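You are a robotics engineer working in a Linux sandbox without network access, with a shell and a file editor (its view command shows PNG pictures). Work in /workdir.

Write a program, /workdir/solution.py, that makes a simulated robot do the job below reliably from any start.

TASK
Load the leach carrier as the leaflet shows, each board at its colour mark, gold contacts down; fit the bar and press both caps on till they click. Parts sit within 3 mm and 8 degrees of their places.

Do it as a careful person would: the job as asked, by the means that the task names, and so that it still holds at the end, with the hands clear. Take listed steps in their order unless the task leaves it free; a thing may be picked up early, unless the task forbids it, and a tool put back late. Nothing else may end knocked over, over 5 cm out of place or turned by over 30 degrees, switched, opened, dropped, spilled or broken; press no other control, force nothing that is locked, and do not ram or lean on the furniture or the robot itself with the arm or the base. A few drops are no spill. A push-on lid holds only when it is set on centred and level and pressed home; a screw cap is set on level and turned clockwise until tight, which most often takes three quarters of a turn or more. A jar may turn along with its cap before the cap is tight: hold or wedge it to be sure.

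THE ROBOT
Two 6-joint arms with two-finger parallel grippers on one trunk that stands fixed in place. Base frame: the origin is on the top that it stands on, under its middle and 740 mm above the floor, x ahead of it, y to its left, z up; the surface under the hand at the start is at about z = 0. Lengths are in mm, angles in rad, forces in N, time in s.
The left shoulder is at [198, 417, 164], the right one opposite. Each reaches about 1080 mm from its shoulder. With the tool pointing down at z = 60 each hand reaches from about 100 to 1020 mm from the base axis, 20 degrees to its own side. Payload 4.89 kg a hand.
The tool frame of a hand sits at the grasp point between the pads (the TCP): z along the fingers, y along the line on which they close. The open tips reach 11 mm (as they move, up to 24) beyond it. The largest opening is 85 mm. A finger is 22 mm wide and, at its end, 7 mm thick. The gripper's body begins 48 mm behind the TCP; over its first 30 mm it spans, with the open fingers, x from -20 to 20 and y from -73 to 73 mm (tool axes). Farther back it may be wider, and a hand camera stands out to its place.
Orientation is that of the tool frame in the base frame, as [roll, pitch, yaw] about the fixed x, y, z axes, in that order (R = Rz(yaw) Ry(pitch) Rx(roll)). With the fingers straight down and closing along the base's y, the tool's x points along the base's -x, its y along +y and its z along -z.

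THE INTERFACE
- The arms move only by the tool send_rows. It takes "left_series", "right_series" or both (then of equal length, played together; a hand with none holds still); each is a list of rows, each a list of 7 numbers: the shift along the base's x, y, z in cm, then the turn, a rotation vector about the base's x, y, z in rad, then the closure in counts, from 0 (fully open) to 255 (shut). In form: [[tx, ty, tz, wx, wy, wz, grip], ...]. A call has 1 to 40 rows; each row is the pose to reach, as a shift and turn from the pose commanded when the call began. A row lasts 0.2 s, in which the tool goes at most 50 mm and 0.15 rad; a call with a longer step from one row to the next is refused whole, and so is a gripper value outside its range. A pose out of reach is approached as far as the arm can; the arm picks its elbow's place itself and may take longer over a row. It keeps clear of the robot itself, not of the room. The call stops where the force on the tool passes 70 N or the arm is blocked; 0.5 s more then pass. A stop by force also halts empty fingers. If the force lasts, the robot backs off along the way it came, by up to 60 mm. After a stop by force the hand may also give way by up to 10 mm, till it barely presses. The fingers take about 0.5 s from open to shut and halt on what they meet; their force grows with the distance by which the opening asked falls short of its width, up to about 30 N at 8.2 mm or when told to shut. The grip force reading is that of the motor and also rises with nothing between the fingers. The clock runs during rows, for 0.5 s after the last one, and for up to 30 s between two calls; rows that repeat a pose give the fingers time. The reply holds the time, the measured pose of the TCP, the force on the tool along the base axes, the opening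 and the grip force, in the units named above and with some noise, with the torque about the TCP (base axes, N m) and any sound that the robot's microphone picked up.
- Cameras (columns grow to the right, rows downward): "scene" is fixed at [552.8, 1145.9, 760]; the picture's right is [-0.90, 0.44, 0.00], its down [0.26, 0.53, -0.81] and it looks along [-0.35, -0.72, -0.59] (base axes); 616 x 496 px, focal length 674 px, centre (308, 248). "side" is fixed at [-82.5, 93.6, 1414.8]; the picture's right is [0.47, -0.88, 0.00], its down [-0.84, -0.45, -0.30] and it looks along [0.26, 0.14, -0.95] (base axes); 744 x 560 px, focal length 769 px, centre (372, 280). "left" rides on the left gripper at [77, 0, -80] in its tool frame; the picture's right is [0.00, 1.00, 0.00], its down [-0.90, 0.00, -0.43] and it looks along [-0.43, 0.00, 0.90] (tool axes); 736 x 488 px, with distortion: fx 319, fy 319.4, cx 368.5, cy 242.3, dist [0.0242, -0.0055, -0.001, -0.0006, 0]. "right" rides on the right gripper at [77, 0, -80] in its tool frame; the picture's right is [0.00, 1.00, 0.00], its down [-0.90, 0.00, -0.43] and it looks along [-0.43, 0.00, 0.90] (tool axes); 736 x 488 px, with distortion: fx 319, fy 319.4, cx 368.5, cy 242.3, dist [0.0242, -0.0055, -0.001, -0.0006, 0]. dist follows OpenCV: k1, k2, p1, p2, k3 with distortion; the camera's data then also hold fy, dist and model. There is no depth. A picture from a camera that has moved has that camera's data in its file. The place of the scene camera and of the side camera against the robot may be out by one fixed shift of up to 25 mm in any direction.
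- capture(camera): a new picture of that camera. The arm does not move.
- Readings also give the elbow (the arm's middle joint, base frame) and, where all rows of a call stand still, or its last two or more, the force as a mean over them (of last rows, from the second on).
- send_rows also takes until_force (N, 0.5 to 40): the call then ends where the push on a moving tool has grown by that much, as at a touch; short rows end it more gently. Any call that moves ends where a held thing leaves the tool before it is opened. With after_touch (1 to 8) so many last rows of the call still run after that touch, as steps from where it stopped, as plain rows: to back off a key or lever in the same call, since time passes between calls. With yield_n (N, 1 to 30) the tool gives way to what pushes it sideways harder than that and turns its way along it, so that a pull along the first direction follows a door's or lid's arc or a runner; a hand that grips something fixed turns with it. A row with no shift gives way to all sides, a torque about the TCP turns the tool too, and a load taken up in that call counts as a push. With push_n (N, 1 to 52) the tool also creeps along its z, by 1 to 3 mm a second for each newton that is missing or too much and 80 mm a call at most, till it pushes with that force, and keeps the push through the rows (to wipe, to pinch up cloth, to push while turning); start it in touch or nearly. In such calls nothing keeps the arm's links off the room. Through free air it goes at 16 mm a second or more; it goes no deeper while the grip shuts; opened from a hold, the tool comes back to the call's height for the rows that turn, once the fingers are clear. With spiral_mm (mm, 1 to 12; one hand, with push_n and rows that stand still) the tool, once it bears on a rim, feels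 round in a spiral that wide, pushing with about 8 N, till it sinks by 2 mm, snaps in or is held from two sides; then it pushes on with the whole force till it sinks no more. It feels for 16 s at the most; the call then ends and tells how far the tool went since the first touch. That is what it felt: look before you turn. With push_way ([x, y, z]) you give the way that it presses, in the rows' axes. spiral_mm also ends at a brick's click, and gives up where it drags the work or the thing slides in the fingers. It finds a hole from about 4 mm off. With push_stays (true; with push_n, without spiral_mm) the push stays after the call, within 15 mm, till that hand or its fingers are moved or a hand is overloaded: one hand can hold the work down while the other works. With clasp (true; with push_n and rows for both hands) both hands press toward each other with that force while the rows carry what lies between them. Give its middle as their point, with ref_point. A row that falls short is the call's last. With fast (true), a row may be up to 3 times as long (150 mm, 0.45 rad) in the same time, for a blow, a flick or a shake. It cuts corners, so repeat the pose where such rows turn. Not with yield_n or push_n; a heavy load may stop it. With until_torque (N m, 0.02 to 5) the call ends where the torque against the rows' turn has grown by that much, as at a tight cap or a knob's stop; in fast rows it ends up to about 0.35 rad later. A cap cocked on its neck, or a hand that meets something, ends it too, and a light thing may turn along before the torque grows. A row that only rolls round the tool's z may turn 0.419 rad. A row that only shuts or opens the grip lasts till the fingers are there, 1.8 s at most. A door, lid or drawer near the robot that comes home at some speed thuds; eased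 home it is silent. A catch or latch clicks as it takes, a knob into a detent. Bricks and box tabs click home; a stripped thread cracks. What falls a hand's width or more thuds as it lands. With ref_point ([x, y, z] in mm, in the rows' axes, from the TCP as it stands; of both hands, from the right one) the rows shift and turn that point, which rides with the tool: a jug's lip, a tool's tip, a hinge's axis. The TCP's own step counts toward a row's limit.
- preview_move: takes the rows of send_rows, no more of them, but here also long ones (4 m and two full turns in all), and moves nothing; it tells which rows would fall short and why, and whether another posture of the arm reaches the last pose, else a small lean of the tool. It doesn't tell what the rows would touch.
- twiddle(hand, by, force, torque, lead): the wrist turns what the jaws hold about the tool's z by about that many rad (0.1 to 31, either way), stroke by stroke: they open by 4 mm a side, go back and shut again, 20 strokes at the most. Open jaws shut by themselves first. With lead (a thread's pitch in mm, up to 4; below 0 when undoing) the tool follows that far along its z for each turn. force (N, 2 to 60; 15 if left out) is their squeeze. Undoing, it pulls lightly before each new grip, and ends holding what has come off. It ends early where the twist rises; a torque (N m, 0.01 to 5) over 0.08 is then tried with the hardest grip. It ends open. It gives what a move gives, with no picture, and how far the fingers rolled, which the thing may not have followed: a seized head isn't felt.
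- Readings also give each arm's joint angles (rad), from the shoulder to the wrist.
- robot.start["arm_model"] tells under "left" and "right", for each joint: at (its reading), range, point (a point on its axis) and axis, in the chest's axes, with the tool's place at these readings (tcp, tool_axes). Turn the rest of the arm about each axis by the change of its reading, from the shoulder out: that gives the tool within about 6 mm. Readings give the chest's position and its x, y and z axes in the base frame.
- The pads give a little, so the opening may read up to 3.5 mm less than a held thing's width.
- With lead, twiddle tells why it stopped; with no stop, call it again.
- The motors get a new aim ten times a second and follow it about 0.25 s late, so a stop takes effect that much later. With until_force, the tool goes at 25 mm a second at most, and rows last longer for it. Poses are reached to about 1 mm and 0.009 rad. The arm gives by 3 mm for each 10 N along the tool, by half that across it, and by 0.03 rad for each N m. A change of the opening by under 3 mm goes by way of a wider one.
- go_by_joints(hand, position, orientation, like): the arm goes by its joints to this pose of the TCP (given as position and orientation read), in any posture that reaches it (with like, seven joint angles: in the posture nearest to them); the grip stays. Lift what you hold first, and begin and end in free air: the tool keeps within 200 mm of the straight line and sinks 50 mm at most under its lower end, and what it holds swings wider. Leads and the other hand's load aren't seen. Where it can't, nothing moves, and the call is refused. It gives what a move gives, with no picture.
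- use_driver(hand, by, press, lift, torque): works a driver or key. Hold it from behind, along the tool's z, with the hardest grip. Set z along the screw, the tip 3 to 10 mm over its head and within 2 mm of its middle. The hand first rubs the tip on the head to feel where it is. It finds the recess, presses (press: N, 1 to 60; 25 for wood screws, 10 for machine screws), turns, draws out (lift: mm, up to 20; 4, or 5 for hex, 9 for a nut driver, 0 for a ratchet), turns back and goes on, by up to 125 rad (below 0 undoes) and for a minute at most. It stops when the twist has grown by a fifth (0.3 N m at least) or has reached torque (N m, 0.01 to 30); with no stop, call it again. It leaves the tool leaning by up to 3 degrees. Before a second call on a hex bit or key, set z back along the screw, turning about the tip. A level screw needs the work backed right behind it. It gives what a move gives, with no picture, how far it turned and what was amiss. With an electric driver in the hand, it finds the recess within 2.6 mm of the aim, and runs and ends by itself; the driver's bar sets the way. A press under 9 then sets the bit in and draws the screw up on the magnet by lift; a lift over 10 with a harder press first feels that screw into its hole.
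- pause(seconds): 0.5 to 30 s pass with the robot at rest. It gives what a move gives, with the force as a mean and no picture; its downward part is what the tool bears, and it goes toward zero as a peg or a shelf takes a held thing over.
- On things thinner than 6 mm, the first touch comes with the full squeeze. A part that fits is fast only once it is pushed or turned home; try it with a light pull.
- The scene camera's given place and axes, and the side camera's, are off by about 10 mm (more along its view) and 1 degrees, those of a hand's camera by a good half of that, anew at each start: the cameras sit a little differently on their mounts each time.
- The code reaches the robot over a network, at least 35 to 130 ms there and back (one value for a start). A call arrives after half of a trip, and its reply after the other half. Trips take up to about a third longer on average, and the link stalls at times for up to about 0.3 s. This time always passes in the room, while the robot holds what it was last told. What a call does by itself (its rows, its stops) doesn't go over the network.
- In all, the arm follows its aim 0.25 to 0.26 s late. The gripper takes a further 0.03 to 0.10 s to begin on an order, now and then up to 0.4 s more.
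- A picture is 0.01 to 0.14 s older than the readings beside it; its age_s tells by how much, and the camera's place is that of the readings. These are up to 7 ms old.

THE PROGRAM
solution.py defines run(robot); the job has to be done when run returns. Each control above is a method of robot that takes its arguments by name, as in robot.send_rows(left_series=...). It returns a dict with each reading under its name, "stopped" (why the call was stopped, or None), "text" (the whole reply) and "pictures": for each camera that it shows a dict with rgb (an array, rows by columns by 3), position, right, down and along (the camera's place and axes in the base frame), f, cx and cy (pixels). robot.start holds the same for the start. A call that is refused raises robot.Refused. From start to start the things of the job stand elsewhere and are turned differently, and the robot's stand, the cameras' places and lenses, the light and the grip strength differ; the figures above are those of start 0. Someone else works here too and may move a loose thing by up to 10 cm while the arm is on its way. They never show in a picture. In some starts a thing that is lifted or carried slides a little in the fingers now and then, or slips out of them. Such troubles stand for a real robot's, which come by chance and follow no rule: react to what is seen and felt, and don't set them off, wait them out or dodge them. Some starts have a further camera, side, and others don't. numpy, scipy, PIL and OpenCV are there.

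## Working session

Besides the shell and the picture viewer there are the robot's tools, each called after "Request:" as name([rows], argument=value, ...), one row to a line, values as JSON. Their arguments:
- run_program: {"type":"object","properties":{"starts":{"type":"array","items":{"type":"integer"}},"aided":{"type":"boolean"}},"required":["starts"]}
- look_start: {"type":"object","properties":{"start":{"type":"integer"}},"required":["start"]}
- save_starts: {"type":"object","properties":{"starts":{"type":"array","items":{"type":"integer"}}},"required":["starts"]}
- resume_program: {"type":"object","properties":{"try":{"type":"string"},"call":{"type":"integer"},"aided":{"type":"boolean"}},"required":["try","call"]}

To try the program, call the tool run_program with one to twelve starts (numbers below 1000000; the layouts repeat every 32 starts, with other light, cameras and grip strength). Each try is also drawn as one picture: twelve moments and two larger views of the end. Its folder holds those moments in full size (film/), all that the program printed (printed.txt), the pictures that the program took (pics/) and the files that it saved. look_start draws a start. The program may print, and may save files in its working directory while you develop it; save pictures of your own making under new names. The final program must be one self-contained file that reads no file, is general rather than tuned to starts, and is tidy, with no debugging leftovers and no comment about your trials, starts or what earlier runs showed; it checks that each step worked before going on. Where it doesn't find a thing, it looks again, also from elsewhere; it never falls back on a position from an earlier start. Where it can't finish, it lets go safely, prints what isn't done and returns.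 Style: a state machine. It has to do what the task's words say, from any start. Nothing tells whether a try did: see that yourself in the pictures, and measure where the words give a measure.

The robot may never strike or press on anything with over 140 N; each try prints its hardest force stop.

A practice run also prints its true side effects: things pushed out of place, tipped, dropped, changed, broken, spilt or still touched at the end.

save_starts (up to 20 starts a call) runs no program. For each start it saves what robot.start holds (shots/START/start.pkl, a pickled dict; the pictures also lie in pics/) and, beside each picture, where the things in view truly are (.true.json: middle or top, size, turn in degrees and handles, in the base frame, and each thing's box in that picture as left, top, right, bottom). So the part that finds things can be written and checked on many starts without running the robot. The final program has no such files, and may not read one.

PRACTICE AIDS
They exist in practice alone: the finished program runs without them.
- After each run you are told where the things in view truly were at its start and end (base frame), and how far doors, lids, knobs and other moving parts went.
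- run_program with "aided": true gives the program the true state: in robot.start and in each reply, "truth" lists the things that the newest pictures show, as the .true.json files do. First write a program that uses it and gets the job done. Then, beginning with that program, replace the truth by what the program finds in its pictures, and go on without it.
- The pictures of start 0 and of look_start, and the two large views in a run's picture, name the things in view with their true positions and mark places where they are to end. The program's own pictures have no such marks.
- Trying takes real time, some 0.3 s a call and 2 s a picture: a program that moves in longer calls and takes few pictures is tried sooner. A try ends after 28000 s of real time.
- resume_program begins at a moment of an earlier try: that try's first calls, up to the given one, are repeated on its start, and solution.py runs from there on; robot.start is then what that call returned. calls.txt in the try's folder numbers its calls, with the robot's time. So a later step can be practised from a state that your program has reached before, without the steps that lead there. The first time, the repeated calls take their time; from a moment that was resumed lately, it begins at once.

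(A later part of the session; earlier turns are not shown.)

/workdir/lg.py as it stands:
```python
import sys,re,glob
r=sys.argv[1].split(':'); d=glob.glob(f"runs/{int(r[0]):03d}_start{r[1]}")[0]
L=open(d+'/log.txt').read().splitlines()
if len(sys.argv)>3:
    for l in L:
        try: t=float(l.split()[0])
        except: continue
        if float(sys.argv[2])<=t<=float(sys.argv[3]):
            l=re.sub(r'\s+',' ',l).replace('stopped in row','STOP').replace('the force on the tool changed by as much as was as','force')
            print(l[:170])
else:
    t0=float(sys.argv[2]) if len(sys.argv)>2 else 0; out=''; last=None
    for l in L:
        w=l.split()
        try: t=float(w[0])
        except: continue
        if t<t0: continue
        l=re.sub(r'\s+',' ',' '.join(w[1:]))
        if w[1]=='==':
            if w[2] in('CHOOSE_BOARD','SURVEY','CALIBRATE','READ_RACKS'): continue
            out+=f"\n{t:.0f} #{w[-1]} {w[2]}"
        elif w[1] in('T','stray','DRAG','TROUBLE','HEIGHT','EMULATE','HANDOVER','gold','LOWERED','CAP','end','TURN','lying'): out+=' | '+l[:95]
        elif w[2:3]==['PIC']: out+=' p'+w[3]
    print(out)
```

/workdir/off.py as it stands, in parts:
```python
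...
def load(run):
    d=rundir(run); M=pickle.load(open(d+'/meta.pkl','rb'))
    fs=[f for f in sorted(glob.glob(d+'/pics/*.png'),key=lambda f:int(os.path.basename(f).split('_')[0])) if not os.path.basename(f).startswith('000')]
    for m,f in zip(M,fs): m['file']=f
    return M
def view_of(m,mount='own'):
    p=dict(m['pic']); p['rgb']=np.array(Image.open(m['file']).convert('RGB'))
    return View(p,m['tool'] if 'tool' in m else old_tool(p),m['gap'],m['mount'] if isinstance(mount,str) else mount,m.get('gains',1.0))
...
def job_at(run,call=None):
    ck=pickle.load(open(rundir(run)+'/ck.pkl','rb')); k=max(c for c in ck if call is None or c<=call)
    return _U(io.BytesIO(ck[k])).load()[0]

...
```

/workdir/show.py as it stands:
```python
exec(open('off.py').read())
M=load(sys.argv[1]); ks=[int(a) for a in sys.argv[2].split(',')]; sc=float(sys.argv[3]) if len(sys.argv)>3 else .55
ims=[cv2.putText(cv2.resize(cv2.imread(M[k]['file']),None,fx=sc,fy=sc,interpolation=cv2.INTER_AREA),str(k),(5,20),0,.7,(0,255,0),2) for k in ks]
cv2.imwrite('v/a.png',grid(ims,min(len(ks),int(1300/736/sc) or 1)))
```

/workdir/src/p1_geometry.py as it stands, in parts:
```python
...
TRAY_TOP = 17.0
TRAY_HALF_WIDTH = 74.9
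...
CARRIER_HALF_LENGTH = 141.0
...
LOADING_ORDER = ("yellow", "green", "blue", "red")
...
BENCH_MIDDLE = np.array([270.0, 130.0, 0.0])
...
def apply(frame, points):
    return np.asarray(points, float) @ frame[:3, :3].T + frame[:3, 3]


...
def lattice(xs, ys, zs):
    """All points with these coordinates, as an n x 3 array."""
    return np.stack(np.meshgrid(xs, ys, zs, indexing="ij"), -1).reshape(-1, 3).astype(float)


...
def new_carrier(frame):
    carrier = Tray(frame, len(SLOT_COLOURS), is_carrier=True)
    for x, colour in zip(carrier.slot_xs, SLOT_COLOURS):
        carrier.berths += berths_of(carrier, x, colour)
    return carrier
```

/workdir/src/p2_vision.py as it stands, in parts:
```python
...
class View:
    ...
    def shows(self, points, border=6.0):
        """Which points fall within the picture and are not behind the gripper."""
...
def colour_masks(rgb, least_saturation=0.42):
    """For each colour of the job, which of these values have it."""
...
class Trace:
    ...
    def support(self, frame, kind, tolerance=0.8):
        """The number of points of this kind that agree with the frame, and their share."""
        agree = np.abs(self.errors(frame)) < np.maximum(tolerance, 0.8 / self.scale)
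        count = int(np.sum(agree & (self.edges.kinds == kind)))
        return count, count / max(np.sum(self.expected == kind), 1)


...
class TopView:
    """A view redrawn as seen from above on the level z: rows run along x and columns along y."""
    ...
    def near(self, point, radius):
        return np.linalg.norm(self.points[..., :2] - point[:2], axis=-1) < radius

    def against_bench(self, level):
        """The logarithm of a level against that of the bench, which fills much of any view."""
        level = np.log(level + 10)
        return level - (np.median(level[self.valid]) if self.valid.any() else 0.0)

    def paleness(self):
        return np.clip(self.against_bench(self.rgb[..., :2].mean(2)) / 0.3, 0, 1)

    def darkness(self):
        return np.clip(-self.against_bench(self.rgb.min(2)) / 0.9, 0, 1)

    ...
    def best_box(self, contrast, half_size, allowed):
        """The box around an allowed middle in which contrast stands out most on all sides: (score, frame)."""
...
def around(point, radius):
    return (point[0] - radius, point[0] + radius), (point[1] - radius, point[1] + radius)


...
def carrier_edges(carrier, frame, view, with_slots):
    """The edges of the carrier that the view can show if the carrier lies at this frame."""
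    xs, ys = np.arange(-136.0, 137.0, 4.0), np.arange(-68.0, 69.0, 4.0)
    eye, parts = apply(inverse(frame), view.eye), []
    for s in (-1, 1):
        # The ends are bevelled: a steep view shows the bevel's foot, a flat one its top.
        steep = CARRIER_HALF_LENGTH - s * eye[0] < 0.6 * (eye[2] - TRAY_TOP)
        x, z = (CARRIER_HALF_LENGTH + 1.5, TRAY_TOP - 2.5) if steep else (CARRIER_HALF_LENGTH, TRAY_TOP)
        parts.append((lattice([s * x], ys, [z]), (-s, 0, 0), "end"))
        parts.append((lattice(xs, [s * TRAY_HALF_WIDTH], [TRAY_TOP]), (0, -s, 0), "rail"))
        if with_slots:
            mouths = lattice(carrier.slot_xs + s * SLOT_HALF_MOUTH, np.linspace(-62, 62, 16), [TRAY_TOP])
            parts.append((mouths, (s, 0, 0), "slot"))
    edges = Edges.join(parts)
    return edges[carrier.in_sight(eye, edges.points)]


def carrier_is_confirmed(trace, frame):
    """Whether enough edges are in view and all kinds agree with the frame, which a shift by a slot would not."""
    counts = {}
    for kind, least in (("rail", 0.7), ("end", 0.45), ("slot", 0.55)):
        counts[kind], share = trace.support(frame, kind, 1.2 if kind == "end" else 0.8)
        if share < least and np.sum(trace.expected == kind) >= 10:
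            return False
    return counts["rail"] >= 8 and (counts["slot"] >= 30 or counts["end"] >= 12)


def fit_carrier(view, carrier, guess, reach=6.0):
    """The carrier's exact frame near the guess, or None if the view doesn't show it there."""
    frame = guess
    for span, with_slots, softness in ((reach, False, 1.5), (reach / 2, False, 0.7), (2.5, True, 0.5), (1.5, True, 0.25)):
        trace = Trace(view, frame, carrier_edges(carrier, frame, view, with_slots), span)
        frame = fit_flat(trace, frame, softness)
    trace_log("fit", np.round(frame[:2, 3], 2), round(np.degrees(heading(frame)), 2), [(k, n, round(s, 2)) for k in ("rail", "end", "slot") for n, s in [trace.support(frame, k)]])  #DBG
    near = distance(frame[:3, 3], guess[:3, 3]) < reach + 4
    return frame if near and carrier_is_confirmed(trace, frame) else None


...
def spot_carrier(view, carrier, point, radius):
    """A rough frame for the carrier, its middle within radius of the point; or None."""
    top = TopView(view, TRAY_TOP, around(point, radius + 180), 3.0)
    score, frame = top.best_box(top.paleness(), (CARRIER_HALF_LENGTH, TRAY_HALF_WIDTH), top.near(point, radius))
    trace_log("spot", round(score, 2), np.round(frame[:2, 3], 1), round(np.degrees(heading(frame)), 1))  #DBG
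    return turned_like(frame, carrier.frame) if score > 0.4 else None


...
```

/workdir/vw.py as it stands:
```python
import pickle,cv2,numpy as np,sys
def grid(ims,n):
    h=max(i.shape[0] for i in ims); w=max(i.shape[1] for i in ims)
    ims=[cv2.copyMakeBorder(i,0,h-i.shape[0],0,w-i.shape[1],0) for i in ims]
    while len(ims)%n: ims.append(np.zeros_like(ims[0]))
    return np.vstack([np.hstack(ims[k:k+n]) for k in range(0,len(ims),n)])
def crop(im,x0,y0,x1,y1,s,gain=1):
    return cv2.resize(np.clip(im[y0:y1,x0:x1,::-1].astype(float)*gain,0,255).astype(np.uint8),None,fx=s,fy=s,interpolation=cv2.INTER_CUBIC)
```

```bash
cd /workdir && python3 lg.py 35:23 690 | head -12 | cut -c1-200; grep -n "PICK_BAR" -A28 runs/035_start23/log.txt | head -48 | cut -c1-170; tail -c 1500 runs/035_start23/printed.txt | head -5; ls runs/035_start23/film
```

```text
 | HEIGHT False -2.6 -0.4 | TROUBLE CHECK_BAR Trouble('the bar is not on its posts')
702 #492 PICK_BAR p76 p77 p78 p79 p80 p81
727 #511 CHECK_BAR | HEIGHT False -4.4 0.3 | TROUBLE CHECK_BAR Trouble('the bar is not on its posts')
740 #518 PICK_BAR p82 p83 p84 p85 p86 p87
765 #537 CHECK_BAR | HEIGHT False -4.3 -0.1 | TROUBLE CHECK_BAR Trouble('the bar is not on its posts')
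778 #544 PICK_BAR p88 p89 p90 p91 p92 p93
804 #563 CHECK_BAR | HEIGHT False -3.53 0.2 | TROUBLE CHECK_BAR Trouble('the bar is not on its posts')
816 #570 PICK_BAR p94 p95 p96 p97 p98 p99
842 #589 CHECK_BAR | HEIGHT False -3.72 0.2 | TROUBLE CHECK_BAR Trouble('the bar is not on its posts')
855 #596 PICK_BAR p100 p101 p102 p103 p104 p105
880 #615 CHECK_BAR | HEIGHT False -3.52 -0.3 | TROUBLE CHECK_BAR Trouble('the bar is not on its posts')
893 #622 PICK_BAR p106 p107 p108 p109 p110 p111
804:  644.6 == PICK_BAR after call 454
805-  649.4 #456  mv l 20 [149.0, 180.7, 640.3] F [-0.2, 0.2, -0.7] [-0.02, -0.01, 0.0] gap 85.4 0.0   
806-  649.4 #457 PIC 68 left ['views', 'overviews']
807-  649.4 holes [415. 121.] -98 0.53 0.46 0.45
808-  653.9 #460  mv l 17 [420.4, 162.4, 122.8] F [0.1, 0.6, -0.1] [0.0, -0.02, -0.02] gap 85.4 0.0   
809-  653.9 #461 PIC 69 left ['pick_bar', 'run']
810-  653.9 hole match 0.89 [432.6 248.6   8. ]
811-  653.9 hole match 0.82 [399.6  -4.8   8. ]
812-  653.9 bar [415.94 121.48] -97.47 255.5 (53, 0.828125) 0.16
813-  655.8 #462  mv l 5 [417.1, 120.3, 77.9] F [-0.5, 0.1, -1.0] [0.02, 0.05, -0.02] gap 27.6 0.1   
814-  657.2 #463  mv l 4 [415.8, 120.9, 78.0] F [0.0, -0.3, 0.1] [0.02, 0.0, 0.0] gap 27.6 0.0   
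815-  657.2 settled 2 [ 0.54 -0.08  0.14] [ 0.6 -2.   3.4]
816-  660.4 #464  mv l 13 [415.9, 120.7, 54.8] F [0.4, -0.1, 0.8] [-0.02, 0.01, 0.01] gap 27.6 0.1 {'until_force': 6.0}  
817-  661.9 #465  mv l 3 [415.9, 120.7, 55.0] F [0.2, 0.8, -0.2] [0.08, -0.05, 0.02] gap 14.0 29.8   
818-  663.8 #466  mv l 5 [415.9, 119.7, 134.3] F [0.2, 0.1, -0.1] [0.0, 0.01, 0.03] gap 0.0 24.2  stopped in row 5 (left hand): the held thing left the tool; the commande
819-  663.8 INHAND grey  [  1 -63 122] 101 z -8.0
820:  663.8 TROUBLE PICK_BAR Dropped('a part slipped out of the fingers')
821-  663.8 == CHOOSE_BOARD after call 466
822:  663.8 == PICK_BAR after call 466
823-  667.9 #468  mv l 17 [150.0, 180.1, 639.8] F [0.5, 0.3, 0.3] [0.0, 0.01, 0.0] gap 85.0 0.1   
824-  667.9 #469 PIC 70 left ['views', 'overviews']
825-  671.1 #471  mv l 11 [302.5, 342.8, 423.1] F [0.1, -0.6, 1.0] [0.0, -0.02, 0.01] gap 85.0 0.1   
826-  671.1 #472 PIC 71 left ['views', 'overviews']
827-  675.7 #474  mv l 17 [295.4, -97.1, 425.1] F [0.7, -0.1, 1.0] [-0.04, 0.0, 0.05] gap 85.0 0.1   
828-  675.7 #475 PIC 72 left ['views', 'overviews']
829-  678.7 #477  mv l 10 [249.5, 120.1, 422.9] F [-0.4, 0.3, -0.4] [0.0, 0.0, 0.04] gap 85.0 0.2   
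830-  678.7 #478 PIC 73 left ['views', 'overviews']
831-  681.6 #480  mv l 9 [243.1, 110.7, 188.1] F [0.8, 0.4, 0.4] [0.0, -0.01, 0.01] gap 85.0 0.1   
832-  681.6 #481 PIC 74 left ['views', 'relocate']
833-  681.6 spot 0.64 [163.8 159.7] -159.0
834-  681.6 fit [171.01 165.3 ] -157.01 [('rail', 11, 0.1), ('end', 2, 0.07), ('slot', 0, 0.0)]
835-  687.4 #483  mv l 22 [215.3, 107.1, 189.7] F [-0.5, 0.4, 0.2] [-0.04, -0.01, 0.01] gap 85.0 0.0   
836-  689.2 #484  mv l 6 [210.4, 105.5, 188.7] F [0.0, -0.3, 0.3] [0.03, 0.01, -0.03] gap 85.0 0.0   
837-  689.2 #485 PIC 75 left ['views', 'relocate']
838-  689.2 spot 0.49 [217.7 157. ] -81.0
839-  689.2 fit [220.13 153.04] -81.07 [('rail', 88, 0.86), ('end', 28, 0.51), ('slot', 0, 0.0)]
840-  689.2 == CHECK_BAR after call 485
841-  694.2 #488  mv l 18 [220.4, 153.6, 152.2] F [0.7, -0.2, 0.7] [0.0, 0.02, -0.02] gap 85.0 0.0   
842-  695.8 #489  mv l 5 [219.3, 152.4, 123.6] F [-0.7, 0.7, 0.0] [0.0, 0.0, -0.02] gap 85.0 0.1   
843-  697.7 #490  mv l 3 [219.3, 152.4, 123.5] F [-0.3, 0.3, 0.6] [-0.03, 0.0, 0.0] gap 0.1 24.2   
844-  697.7 settled 0 [ 0.51 -0.88 -0.5 ] [-1.6  0.   2.7]
845-  700.7 #491  mv l 12 [219.8, 152.6, 108.4] F [0.3, 0.3, -0.3] [-0.02, -0.01, 0.0] gap 0.1 23.3 {'until_force': 3.0}  
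846-  700.7 HEIGHT False -2.6 -0.4
847-  702.1 #492  mv l 4 [220.3, 151.2, 134.3] F [0.5, 1.0, 0.7] [-0.03, -0.03, 0.02] gap 0.1 24.4   
848-  702.1 TROUBLE CHECK_BAR Trouble('the bar is not on its posts')
849-  702.1 == CHOOSE_BOARD after call 492
850:  702.1 == PICK_BAR after call 492
851-  706.1 #494  mv l 16 [148.8, 180.5, 639.5] F [-0.5, 0.0, -0.6] [0.04, 0.01, -0.01] gap 85.0 0.1   
PICK_BOARD: a part slipped out of the fingers
PICK_BAR: a part slipped out of the fingers
CHECK_BAR: the bar is not on its posts
CHECK_BAR: the bar is not on its posts
CHECK_BAR: the bar is not on its posts
00_0s.png
01_46s.png
02_93s.png
03_131s.png
04_191s.png
05_266s.png
06_369s.png
07_512s.png
08_709s.png
09_832s.png
10_974s.png
11_1089s.png
```

View /workdir/runs/035_start23/film.png

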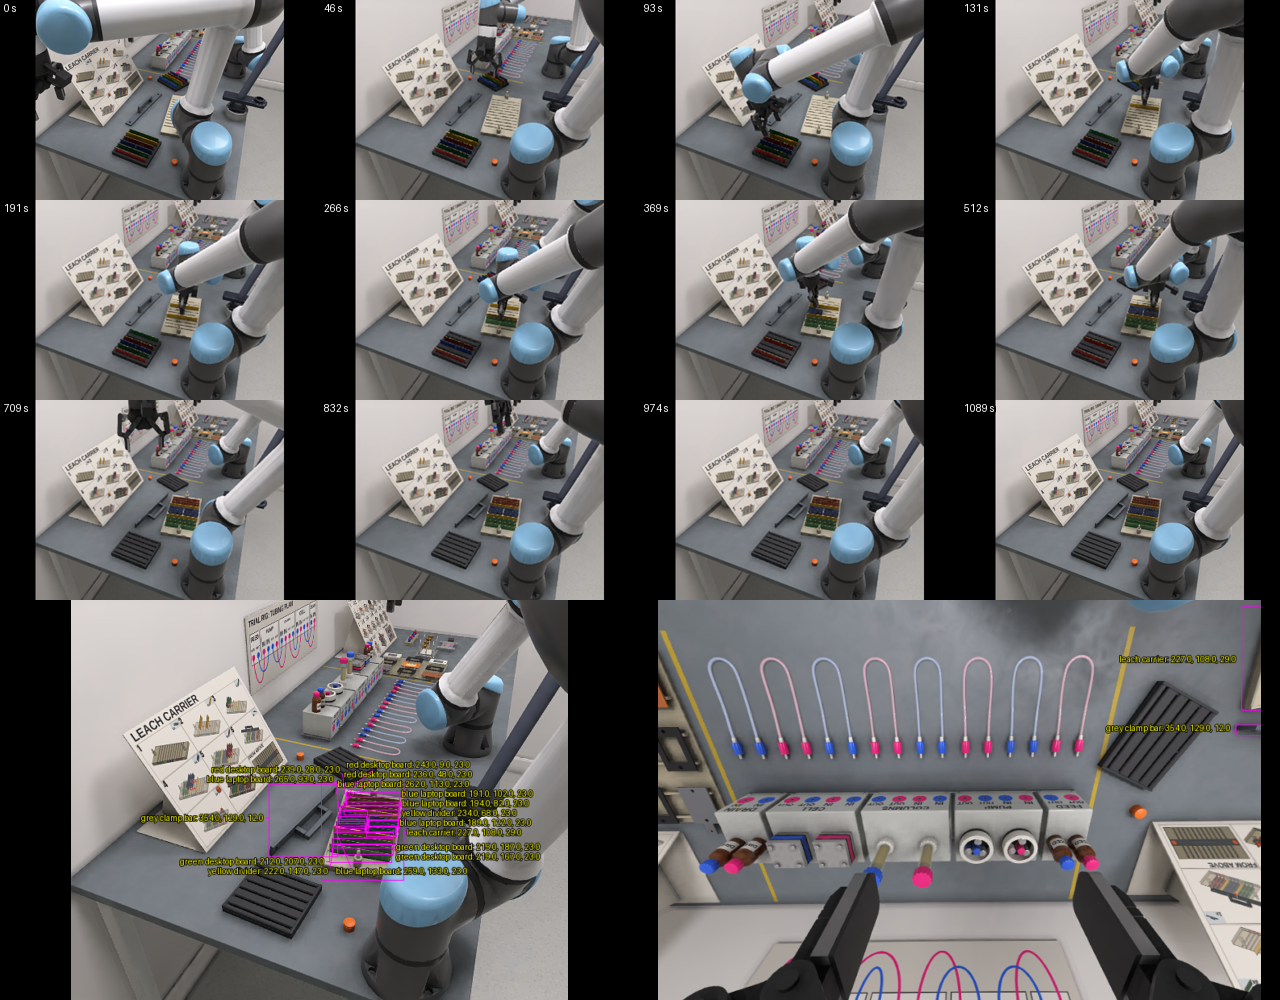

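```bash
cd /workdir; python3 show.py 35:23 69,70,73,75 0.85
```

```text
(no output)
```

View /workdir/v/a.png

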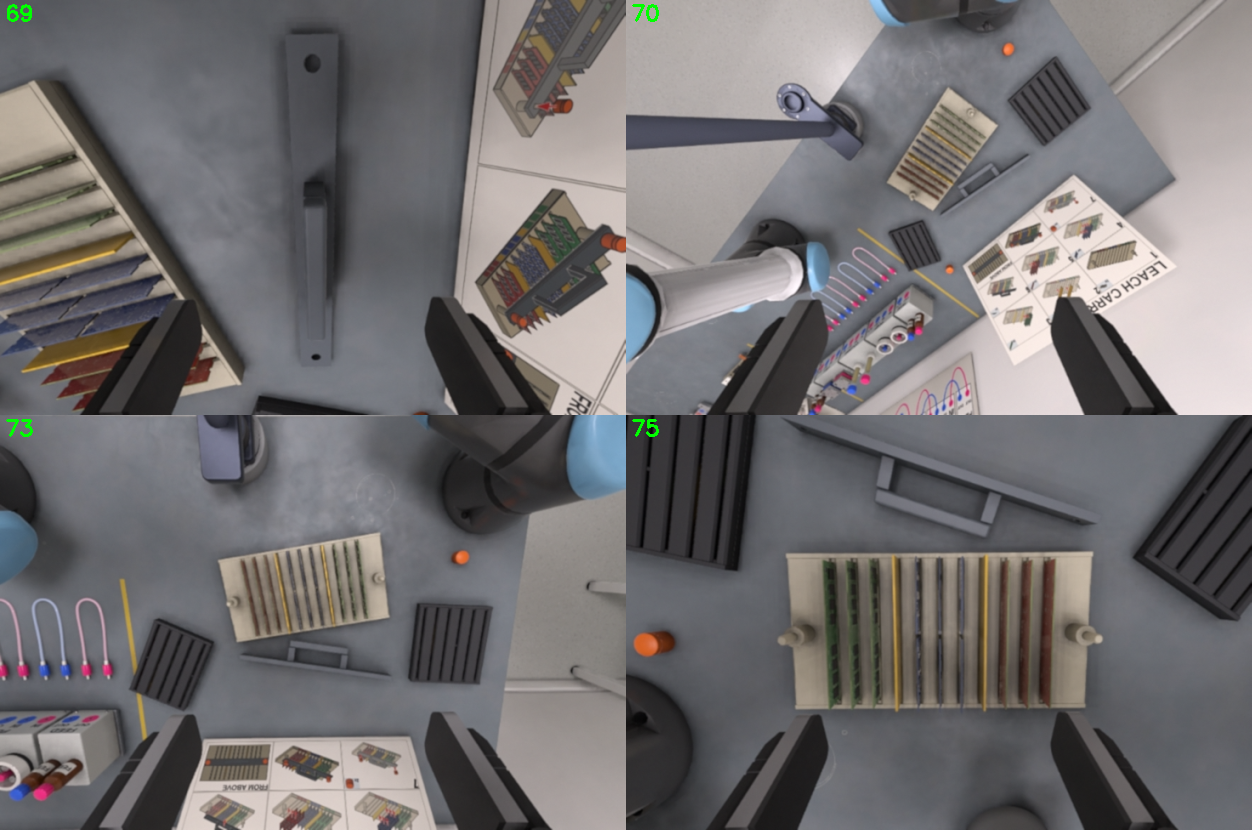

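```bash
cd /workdir && cat > t17.py <<'E'
exec(open('off.py').read())
def trace_log(*a): pass
from multiprocessing import Pool
def one(run):
    M=load(run); out=[]
    for m in M:
        if m['mount'] is None or m['by'][1]!='views' or m['by'][2] in('calibrate','add_rack','<genexpr>'): continue
        job=job_at(run,m['call']); v=view_of(m); c=job.carrier; T=c.frame
        if not v.shows(c.centre+(0,0,17)) or v.eye[2]<240: continue
        rs=np.random.default_rng(m['k']); p=c.centre+np.r_[rs.uniform(-70,70,2),0]
        r=spot_carrier(v,c,p,120); f=None if r is None else fit_carrier(v,c,r,8.0)
        e=lambda f: None if f is None else round(np.abs(apply(f,[(128,0,0),(-128,0,0)])-apply(T,[(128,0,0),(-128,0,0)])).max(),1)
        out.append((run,m['k'],m['by'][2],int(v.eye[2]),sum(b.filled for b in c.berths),c.bar_fitted,e(r),e(f)))
    return out
runs=['33:'+d.split('start')[1] for d in glob.glob('runs/033_start*')]+['35:17','35:20']
R=sum(Pool(8).map(one,runs),[])
print(len(R),'rough>8',sum(r[6] is None or r[6]>8 for r in R),'none',sum(r[7] is None for r in R),'wrong',sum(r[7] is not None and r[7]>3 for r in R))
for r in [r for r in R if r[7] is None or r[7]>3][:int(sys.argv[1])]: print(r)
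E
nproc; export OMP_NUM_THREADS=1 OPENBLAS_NUM_THREADS=1; python3 t17.py 14; grep -A3 "== FIT_BAR" runs/033_start16/log.txt | cut -c1-130
```

```text
2
78 rough>8 13 none 13 wrong 0
('33:64', 69, 'overviews', 719, 14, True, None, None)
('33:17', 76, 'overviews', 728, 14, True, None, None)
('33:16', 63, 'overviews', 713, 14, True, None, None)
('33:77', 70, 'overviews', 708, 14, True, None, None)
('33:19', 55, 'views_around', 242, 11, False, 232.1, None)
('33:19', 59, 'views_around', 241, 11, False, 190.7, None)
('33:22', 68, 'overviews', 713, 14, True, None, None)
('33:18', 67, 'views_around', 250, 13, False, 181.0, None)
('33:18', 70, 'views_around', 248, 13, False, 97.3, None)
('33:21', 54, 'views_around', 249, 7, False, 101.8, None)
('35:17', 16, 'views_around', 241, 0, False, 55.5, None)
('35:17', 35, 'relocate', 240, 5, False, 27.7, None)
('35:20', 66, 'overviews', 713, 14, True, None, None)
  581.2 == FIT_BAR after call 419
  583.8 #422  mv l 9 [216.1, 155.4, 148.1] F [-0.6, -0.2, -0.8] [-0.02, 0.0, -0.03] gap 13.7 29.7   
  583.8 #423 PIC 58 left ['fit_bar', 'run']
  583.8 fit [225.04 113.71] -77.77 [('rail', 47, 1.0), ('end', 23, 0.85), ('slot', 0, 0.0)]
```

```bash
cd /workdir && python3 - <<'E'
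p='src/p2_vision.py'; s=open(p).read()
s=s.replace('''    score, frame = top.best_box(top.paleness(), (CARRIER_HALF_LENGTH, TRAY_HALF_WIDTH), top.near(point, radius))
''','''    cover = top.paleness()
    if any(berth.filled for berth in carrier.berths):
        cover = np.maximum(cover, np.any([colour_masks(top.rgb, 0.25)[colour] for colour in LOADING_ORDER], 0))
        cover = cv2.morphologyEx(cover * top.valid, cv2.MORPH_CLOSE, np.ones((5, 5) if not carrier.bar_fitted else (15, 15)))
    score, frame = top.best_box(cover, (CARRIER_HALF_LENGTH, TRAY_HALF_WIDTH), top.near(point, radius))
''')
s=s.replace('''        parts.append((lattice([s * x], ys, [z]), (-s, 0, 0), "end"))''','''        parts.append((lattice([s * x], ys, [z]), (-s, 0, 0), "red end" if s > 0 else "green end"))''')
s=s.replace('''    for kind, least in (("rail", 0.7), ("end", 0.45), ("slot", 0.55)):
        counts[kind], share = trace.support(frame, kind, 1.2 if kind == "end" else 0.8)
''','''    for kind, least, tolerance in (("rail", 0.7, 0.8), ("red end", 0.4, 1.2), ("green end", 0.4, 1.2), ("slot", 0.55, 0.8)):
        counts[kind], share = trace.support(frame, kind, tolerance)
''')
s=s.replace('''(counts["slot"] >= 30 or counts["end"] >= 12)''','''(counts["slot"] >= 30 or counts["red end"] + counts["green end"] >= 12)''')
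s=s.replace('''for k in ("rail", "end", "slot") for''','''for k in ("rail", "red end", "green end", "slot") for''')
open(p,'w').write(s)
E
sed -i "s/+\['35:17','35:20'\]/+['35:17','35:20','35:23']/; s/Pool(8)/Pool(2)/; s/c=job.carrier; T=c.frame/c=job.carrier; T=c.frame=c.frame if run!='35:23' else job_at(run,450).carrier.frame/" t17.py
export OMP_NUM_THREADS=1 OPENBLAS_NUM_THREADS=1; python3 t17.py 14
cat > t18.py <<'E'
exec(open('off.py').read())
# do all carrier sightings of a run still confirm?
L=[]
def trace_log(*a): L.append(a)
n=bad=0
for d in sorted(glob.glob(f'runs/0{sys.argv[1]}_start*')):
    run=sys.argv[1]+':'+d.split('start')[1]; prev=None
    for m in load(run):
        if m['by'][1] in('insert_board','fit_bar','fit_cap'):
            job=job_at(run,m['call']); v=view_of(m)
            if v.tool[2,3]<88: continue
            n+=1
            if fit_carrier(v,job.carrier,job.carrier.frame) is None: bad+=1; print(run,m['k'],m['by'][1],L[-1][3]) if bad<16 else 0
print(n,bad)
E
python3 t18.py 33
```

```text
146 rough>8 21 none 21 wrong 0
('33:64', 66, 'overviews', 718, 14, True, None, None)
('33:64', 69, 'overviews', 719, 14, True, None, None)
('33:68', 24, 'views_around', 244, 3, False, 91.5, None)
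('33:77', 67, 'overviews', 707, 14, True, None, None)
('33:77', 70, 'overviews', 708, 14, True, None, None)
('33:19', 55, 'views_around', 242, 11, False, 199.0, None)
('33:19', 59, 'views_around', 241, 11, False, 205.1, None)
('33:19', 80, 'overviews', 713, 14, True, None, None)
('33:19', 83, 'overviews', 715, 14, True, None, None)
('33:71', 67, 'overviews', 719, 14, True, 222.9, None)
('33:22', 68, 'overviews', 713, 14, True, 239.0, None)
('33:18', 67, 'views_around', 250, 13, False, 192.1, None)
('33:18', 70, 'views_around', 248, 13, False, 37.5, None)
('33:21', 54, 'views_around', 249, 7, False, 50.0, None)
33:16 59 fit_bar [('rail', 30, 1.0), ('red end', 0, 0.0), ('green end', 0, 0.0), ('slot', 0, 0.0)]
33:17 72 fit_bar [('rail', 34, 1.0), ('red end', 0, 0.0), ('green end', 0, 0.0), ('slot', 0, 0.0)]
33:18 80 fit_bar [('rail', 34, 1.0), ('red end', 0, 0.0), ('green end', 0, 0.0), ('slot', 0, 0.0)]
33:19 79 fit_bar [('rail', 36, 1.0), ('red end', 0, 0.0), ('green end', 0, 0.0), ('slot', 0, 0.0)]
33:20 61 insert_board [('rail', 59, 1.0), ('red end', 7, 1.0), ('green end', 0, 0.0), ('slot', 5, 0.83)]
33:20 63 insert_board [('rail', 59, 1.0), ('red end', 7, 1.0), ('green end', 0, 0.0), ('slot', 6, 1.0)]
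33:20 65 insert_board [('rail', 57, 0.98), ('red end', 7, 1.0), ('green end', 0, 0.0), ('slot', 6, 1.0)]
33:20 67 insert_board [('rail', 59, 1.0), ('red end', 6, 1.0), ('green end', 0, 0.0), ('slot', 4, 1.0)]
33:20 69 insert_board [('rail', 58, 0.98), ('red end', 7, 1.0), ('green end', 0, 0.0), ('slot', 6, 1.0)]
33:20 71 insert_board [('rail', 58, 1.0), ('red end', 6, 1.0), ('green end', 0, 0.0), ('slot', 4, 1.0)]
33:20 73 insert_board [('rail', 56, 0.95), ('red end', 7, 1.0), ('green end', 0, 0.0), ('slot', 6, 1.0)]
33:20 75 insert_board [('rail', 59, 1.0), ('red end', 7, 1.0), ('green end', 0, 0.0), ('slot', 6, 1.0)]
33:20 77 insert_board [('rail', 50, 0.86), ('red end', 7, 1.0), ('green end', 0, 0.0), ('slot', 6, 1.0)]
33:20 79 insert_board [('rail', 56, 0.95), ('red end', 7, 1.0), ('green end', 0, 0.0), ('slot', 6, 1.0)]
33:20 81 insert_board [('rail', 58, 1.0), ('red end', 7, 1.0), ('green end', 0, 0.0), ('slot', 6, 1.0)]
268 23
```

```bash
cd /workdir && export OMP_NUM_THREADS=1 OPENBLAS_NUM_THREADS=1; python3 t17.py 40 | grep "35:"; cat > t19.py <<'E'
exec(open('off.py').read())
ims=[]
for run,k in (('33:64',66),('33:71',67),('33:22',68),('35:23',74)):
    m=load(run)[k]; job=job_at(run,min(m['call'],450 if run=='35:23' else 1e9)); v=view_of(m); c=job.carrier
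    top=TopView(v,TRAY_TOP,around(c.centre,300),3.0)
    cover=top.paleness(); cover=np.maximum(cover, np.any([colour_masks(top.rgb, 0.25)[colour] for colour in LOADING_ORDER], 0))
    cl=cv2.morphologyEx(cover * top.valid, cv2.MORPH_CLOSE, np.ones((5, 5) if not c.bar_fitted else (15, 15)))
    spot_carrier(v,c,c.centre,120)
    ims.append(np.vstack([top.rgb[...,::-1]*top.valid[...,None],np.dstack([cl*255]*3)]))
cv2.imwrite('v/a.png',np.hstack(ims))
E
python3 t19.py
```

```text
('35:17', 16, 'views_around', 241, 0, False, 55.5, None)
('35:17', 35, 'relocate', 240, 5, False, 151.6, None)
('35:23', 75, 'relocate', 275, 14, False, 86.4, None)
('35:23', 98, 'relocate', 276, 14, False, 191.9, None)
('35:23', 104, 'relocate', 275, 14, False, 203.4, None)
('35:23', 116, 'relocate', 275, 14, False, 206.2, None)
('35:23', 128, 'relocate', 276, 14, False, 206.6, None)
    spot 0.29 [124.1 142.9] -43.5
    spot 0.63 [335.8  34.5] -177.0
    spot 0.58 [368.3 125.4] -90.0
    spot 0.94 [225.7 106.6] -81.0[ WARN:0@2.012] global loadsave.cpp:1063 imwrite_ Unsupported depth image for selected encoder is fallbacked to CV_8U.
```

View /workdir/v/a.png

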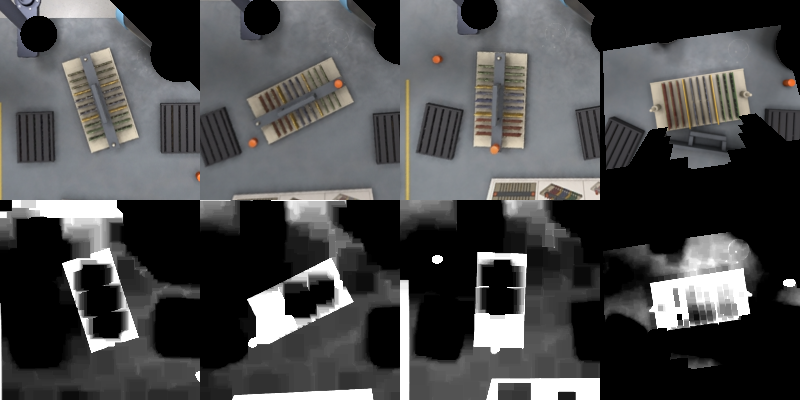

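```bash
cd /workdir && python3 - <<'E'
p='src/p2_vision.py'; s=open(p).read()
a=s.index('    cover = top.paleness()\n'); b=s.index('    score, frame = top.best_box(cover')
s=s[:a]+'''    # The boards shade the carrier, which then stands out by its warm colour alone.
    cover = top.warmth() if any(berth.filled for berth in carrier.berths) else top.paleness()
'''+s[b:]
s=s.replace('''    def darkness(self):''','''    def warmth(self):
        warmth = np.clip((self.against_bench(self.rgb[..., :2].max(2)) - self.against_bench(self.rgb[..., 2])) / 0.12, 0, 1)
        return cv2.morphologyEx(warmth * self.valid, cv2.MORPH_CLOSE, np.ones((5, 5)))

    def darkness(self):''')
open(p,'w').write(s)
s=open('t19.py').read()
a=s.index('    cover=top'); b=s.index('    spot_carrier')
open('t19.py','w').write(s[:a]+'    cl=top.warmth()\n'+s[b:].replace("np.hstack(ims)","np.hstack(ims).astype(np.uint8)"))
E
export OMP_NUM_THREADS=1 OPENBLAS_NUM_THREADS=1; python3 t19.py; python3 t17.py 40
```

```text
    spot 1.51 [198.4 183.3] -162.0
    spot 1.46 [251.3 113.7] -63.0
    spot 1.25 [269.4  65.4] -1.5
    spot 1.81 [228.1 110.1] -81.0
146 rough>8 8 none 8 wrong 0
('33:68', 24, 'views_around', 244, 3, False, 72.5, None)
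('33:19', 55, 'views_around', 242, 11, False, 36.6, None)
('33:19', 59, 'views_around', 241, 11, False, 184.2, None)
('33:18', 67, 'views_around', 250, 13, False, 123.2, None)
('33:18', 70, 'views_around', 248, 13, False, 30.6, None)
('33:21', 54, 'views_around', 249, 7, False, 119.3, None)
('35:17', 16, 'views_around', 241, 0, False, 55.5, None)
('35:17', 35, 'relocate', 240, 5, False, 24.2, None)
```

View /workdir/v/a.png

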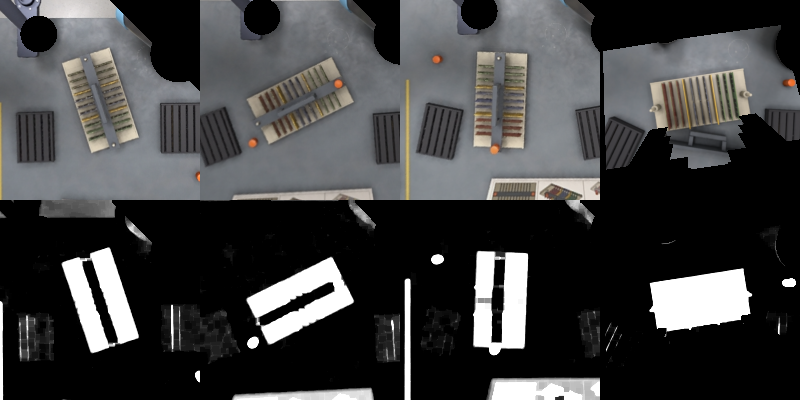

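```bash
cd /workdir && cat > t20.py <<'E'
exec(open('off.py').read())
L=[]
def trace_log(*a): L.append(a)
from multiprocessing import Pool
def one(run):
    M=load(run); out=[]; T=job_at(run,70).carrier.frame
    for m in M[:9]:
        if m['mount'] is not None: continue
        v=view_of(m); row=[]
        for full in (0,1):
            c=new_carrier(T); c.berths[0].filled=bool(full)
            r=spot_carrier(v,c,*((BENCH_MIDDLE,230) if m['k']==0 else (c.centre,45)))
            row+=[L[-1][1], 99 if r is None else round(np.abs(apply(r,[(128,0,0),(-128,0,0)])-apply(T,[(128,0,0),(-128,0,0)])).max())]
        out.append([m['k']]+row)
    return out
runs=[d[6:8]+':'+d.split('start')[1] for d in glob.glob('runs/03[03]_start*') if '030_start32' not in d]
R=np.array(sum(Pool(2).map(one,runs),[]))
for nm,S in (('survey',R[R[:,0]==0]),('calib',R[R[:,0]>0])):
    print(nm,len(S)); print(np.percentile(S[:,1:],[0,5,50,95,100],axis=0))
E
export OMP_NUM_THREADS=1 OPENBLAS_NUM_THREADS=1; python3 t20.py
```

```text
survey 23
[[ 1.42   2.     1.18   2.   ]
 [ 1.471  3.1    1.32   3.   ]
 [ 1.56   7.     1.67   8.   ]
 [ 1.66  13.     1.863 13.9  ]
 [ 1.69  14.     1.89  16.   ]]
calib 184
[[  0.52    2.      0.68    1.   ]
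 [  0.77    3.      0.992   3.   ]
 [  1.16   12.      1.545  13.   ]
 [  1.38   35.7     1.79   29.   ]
 [  1.58   99.      1.9   100.   ]]
```

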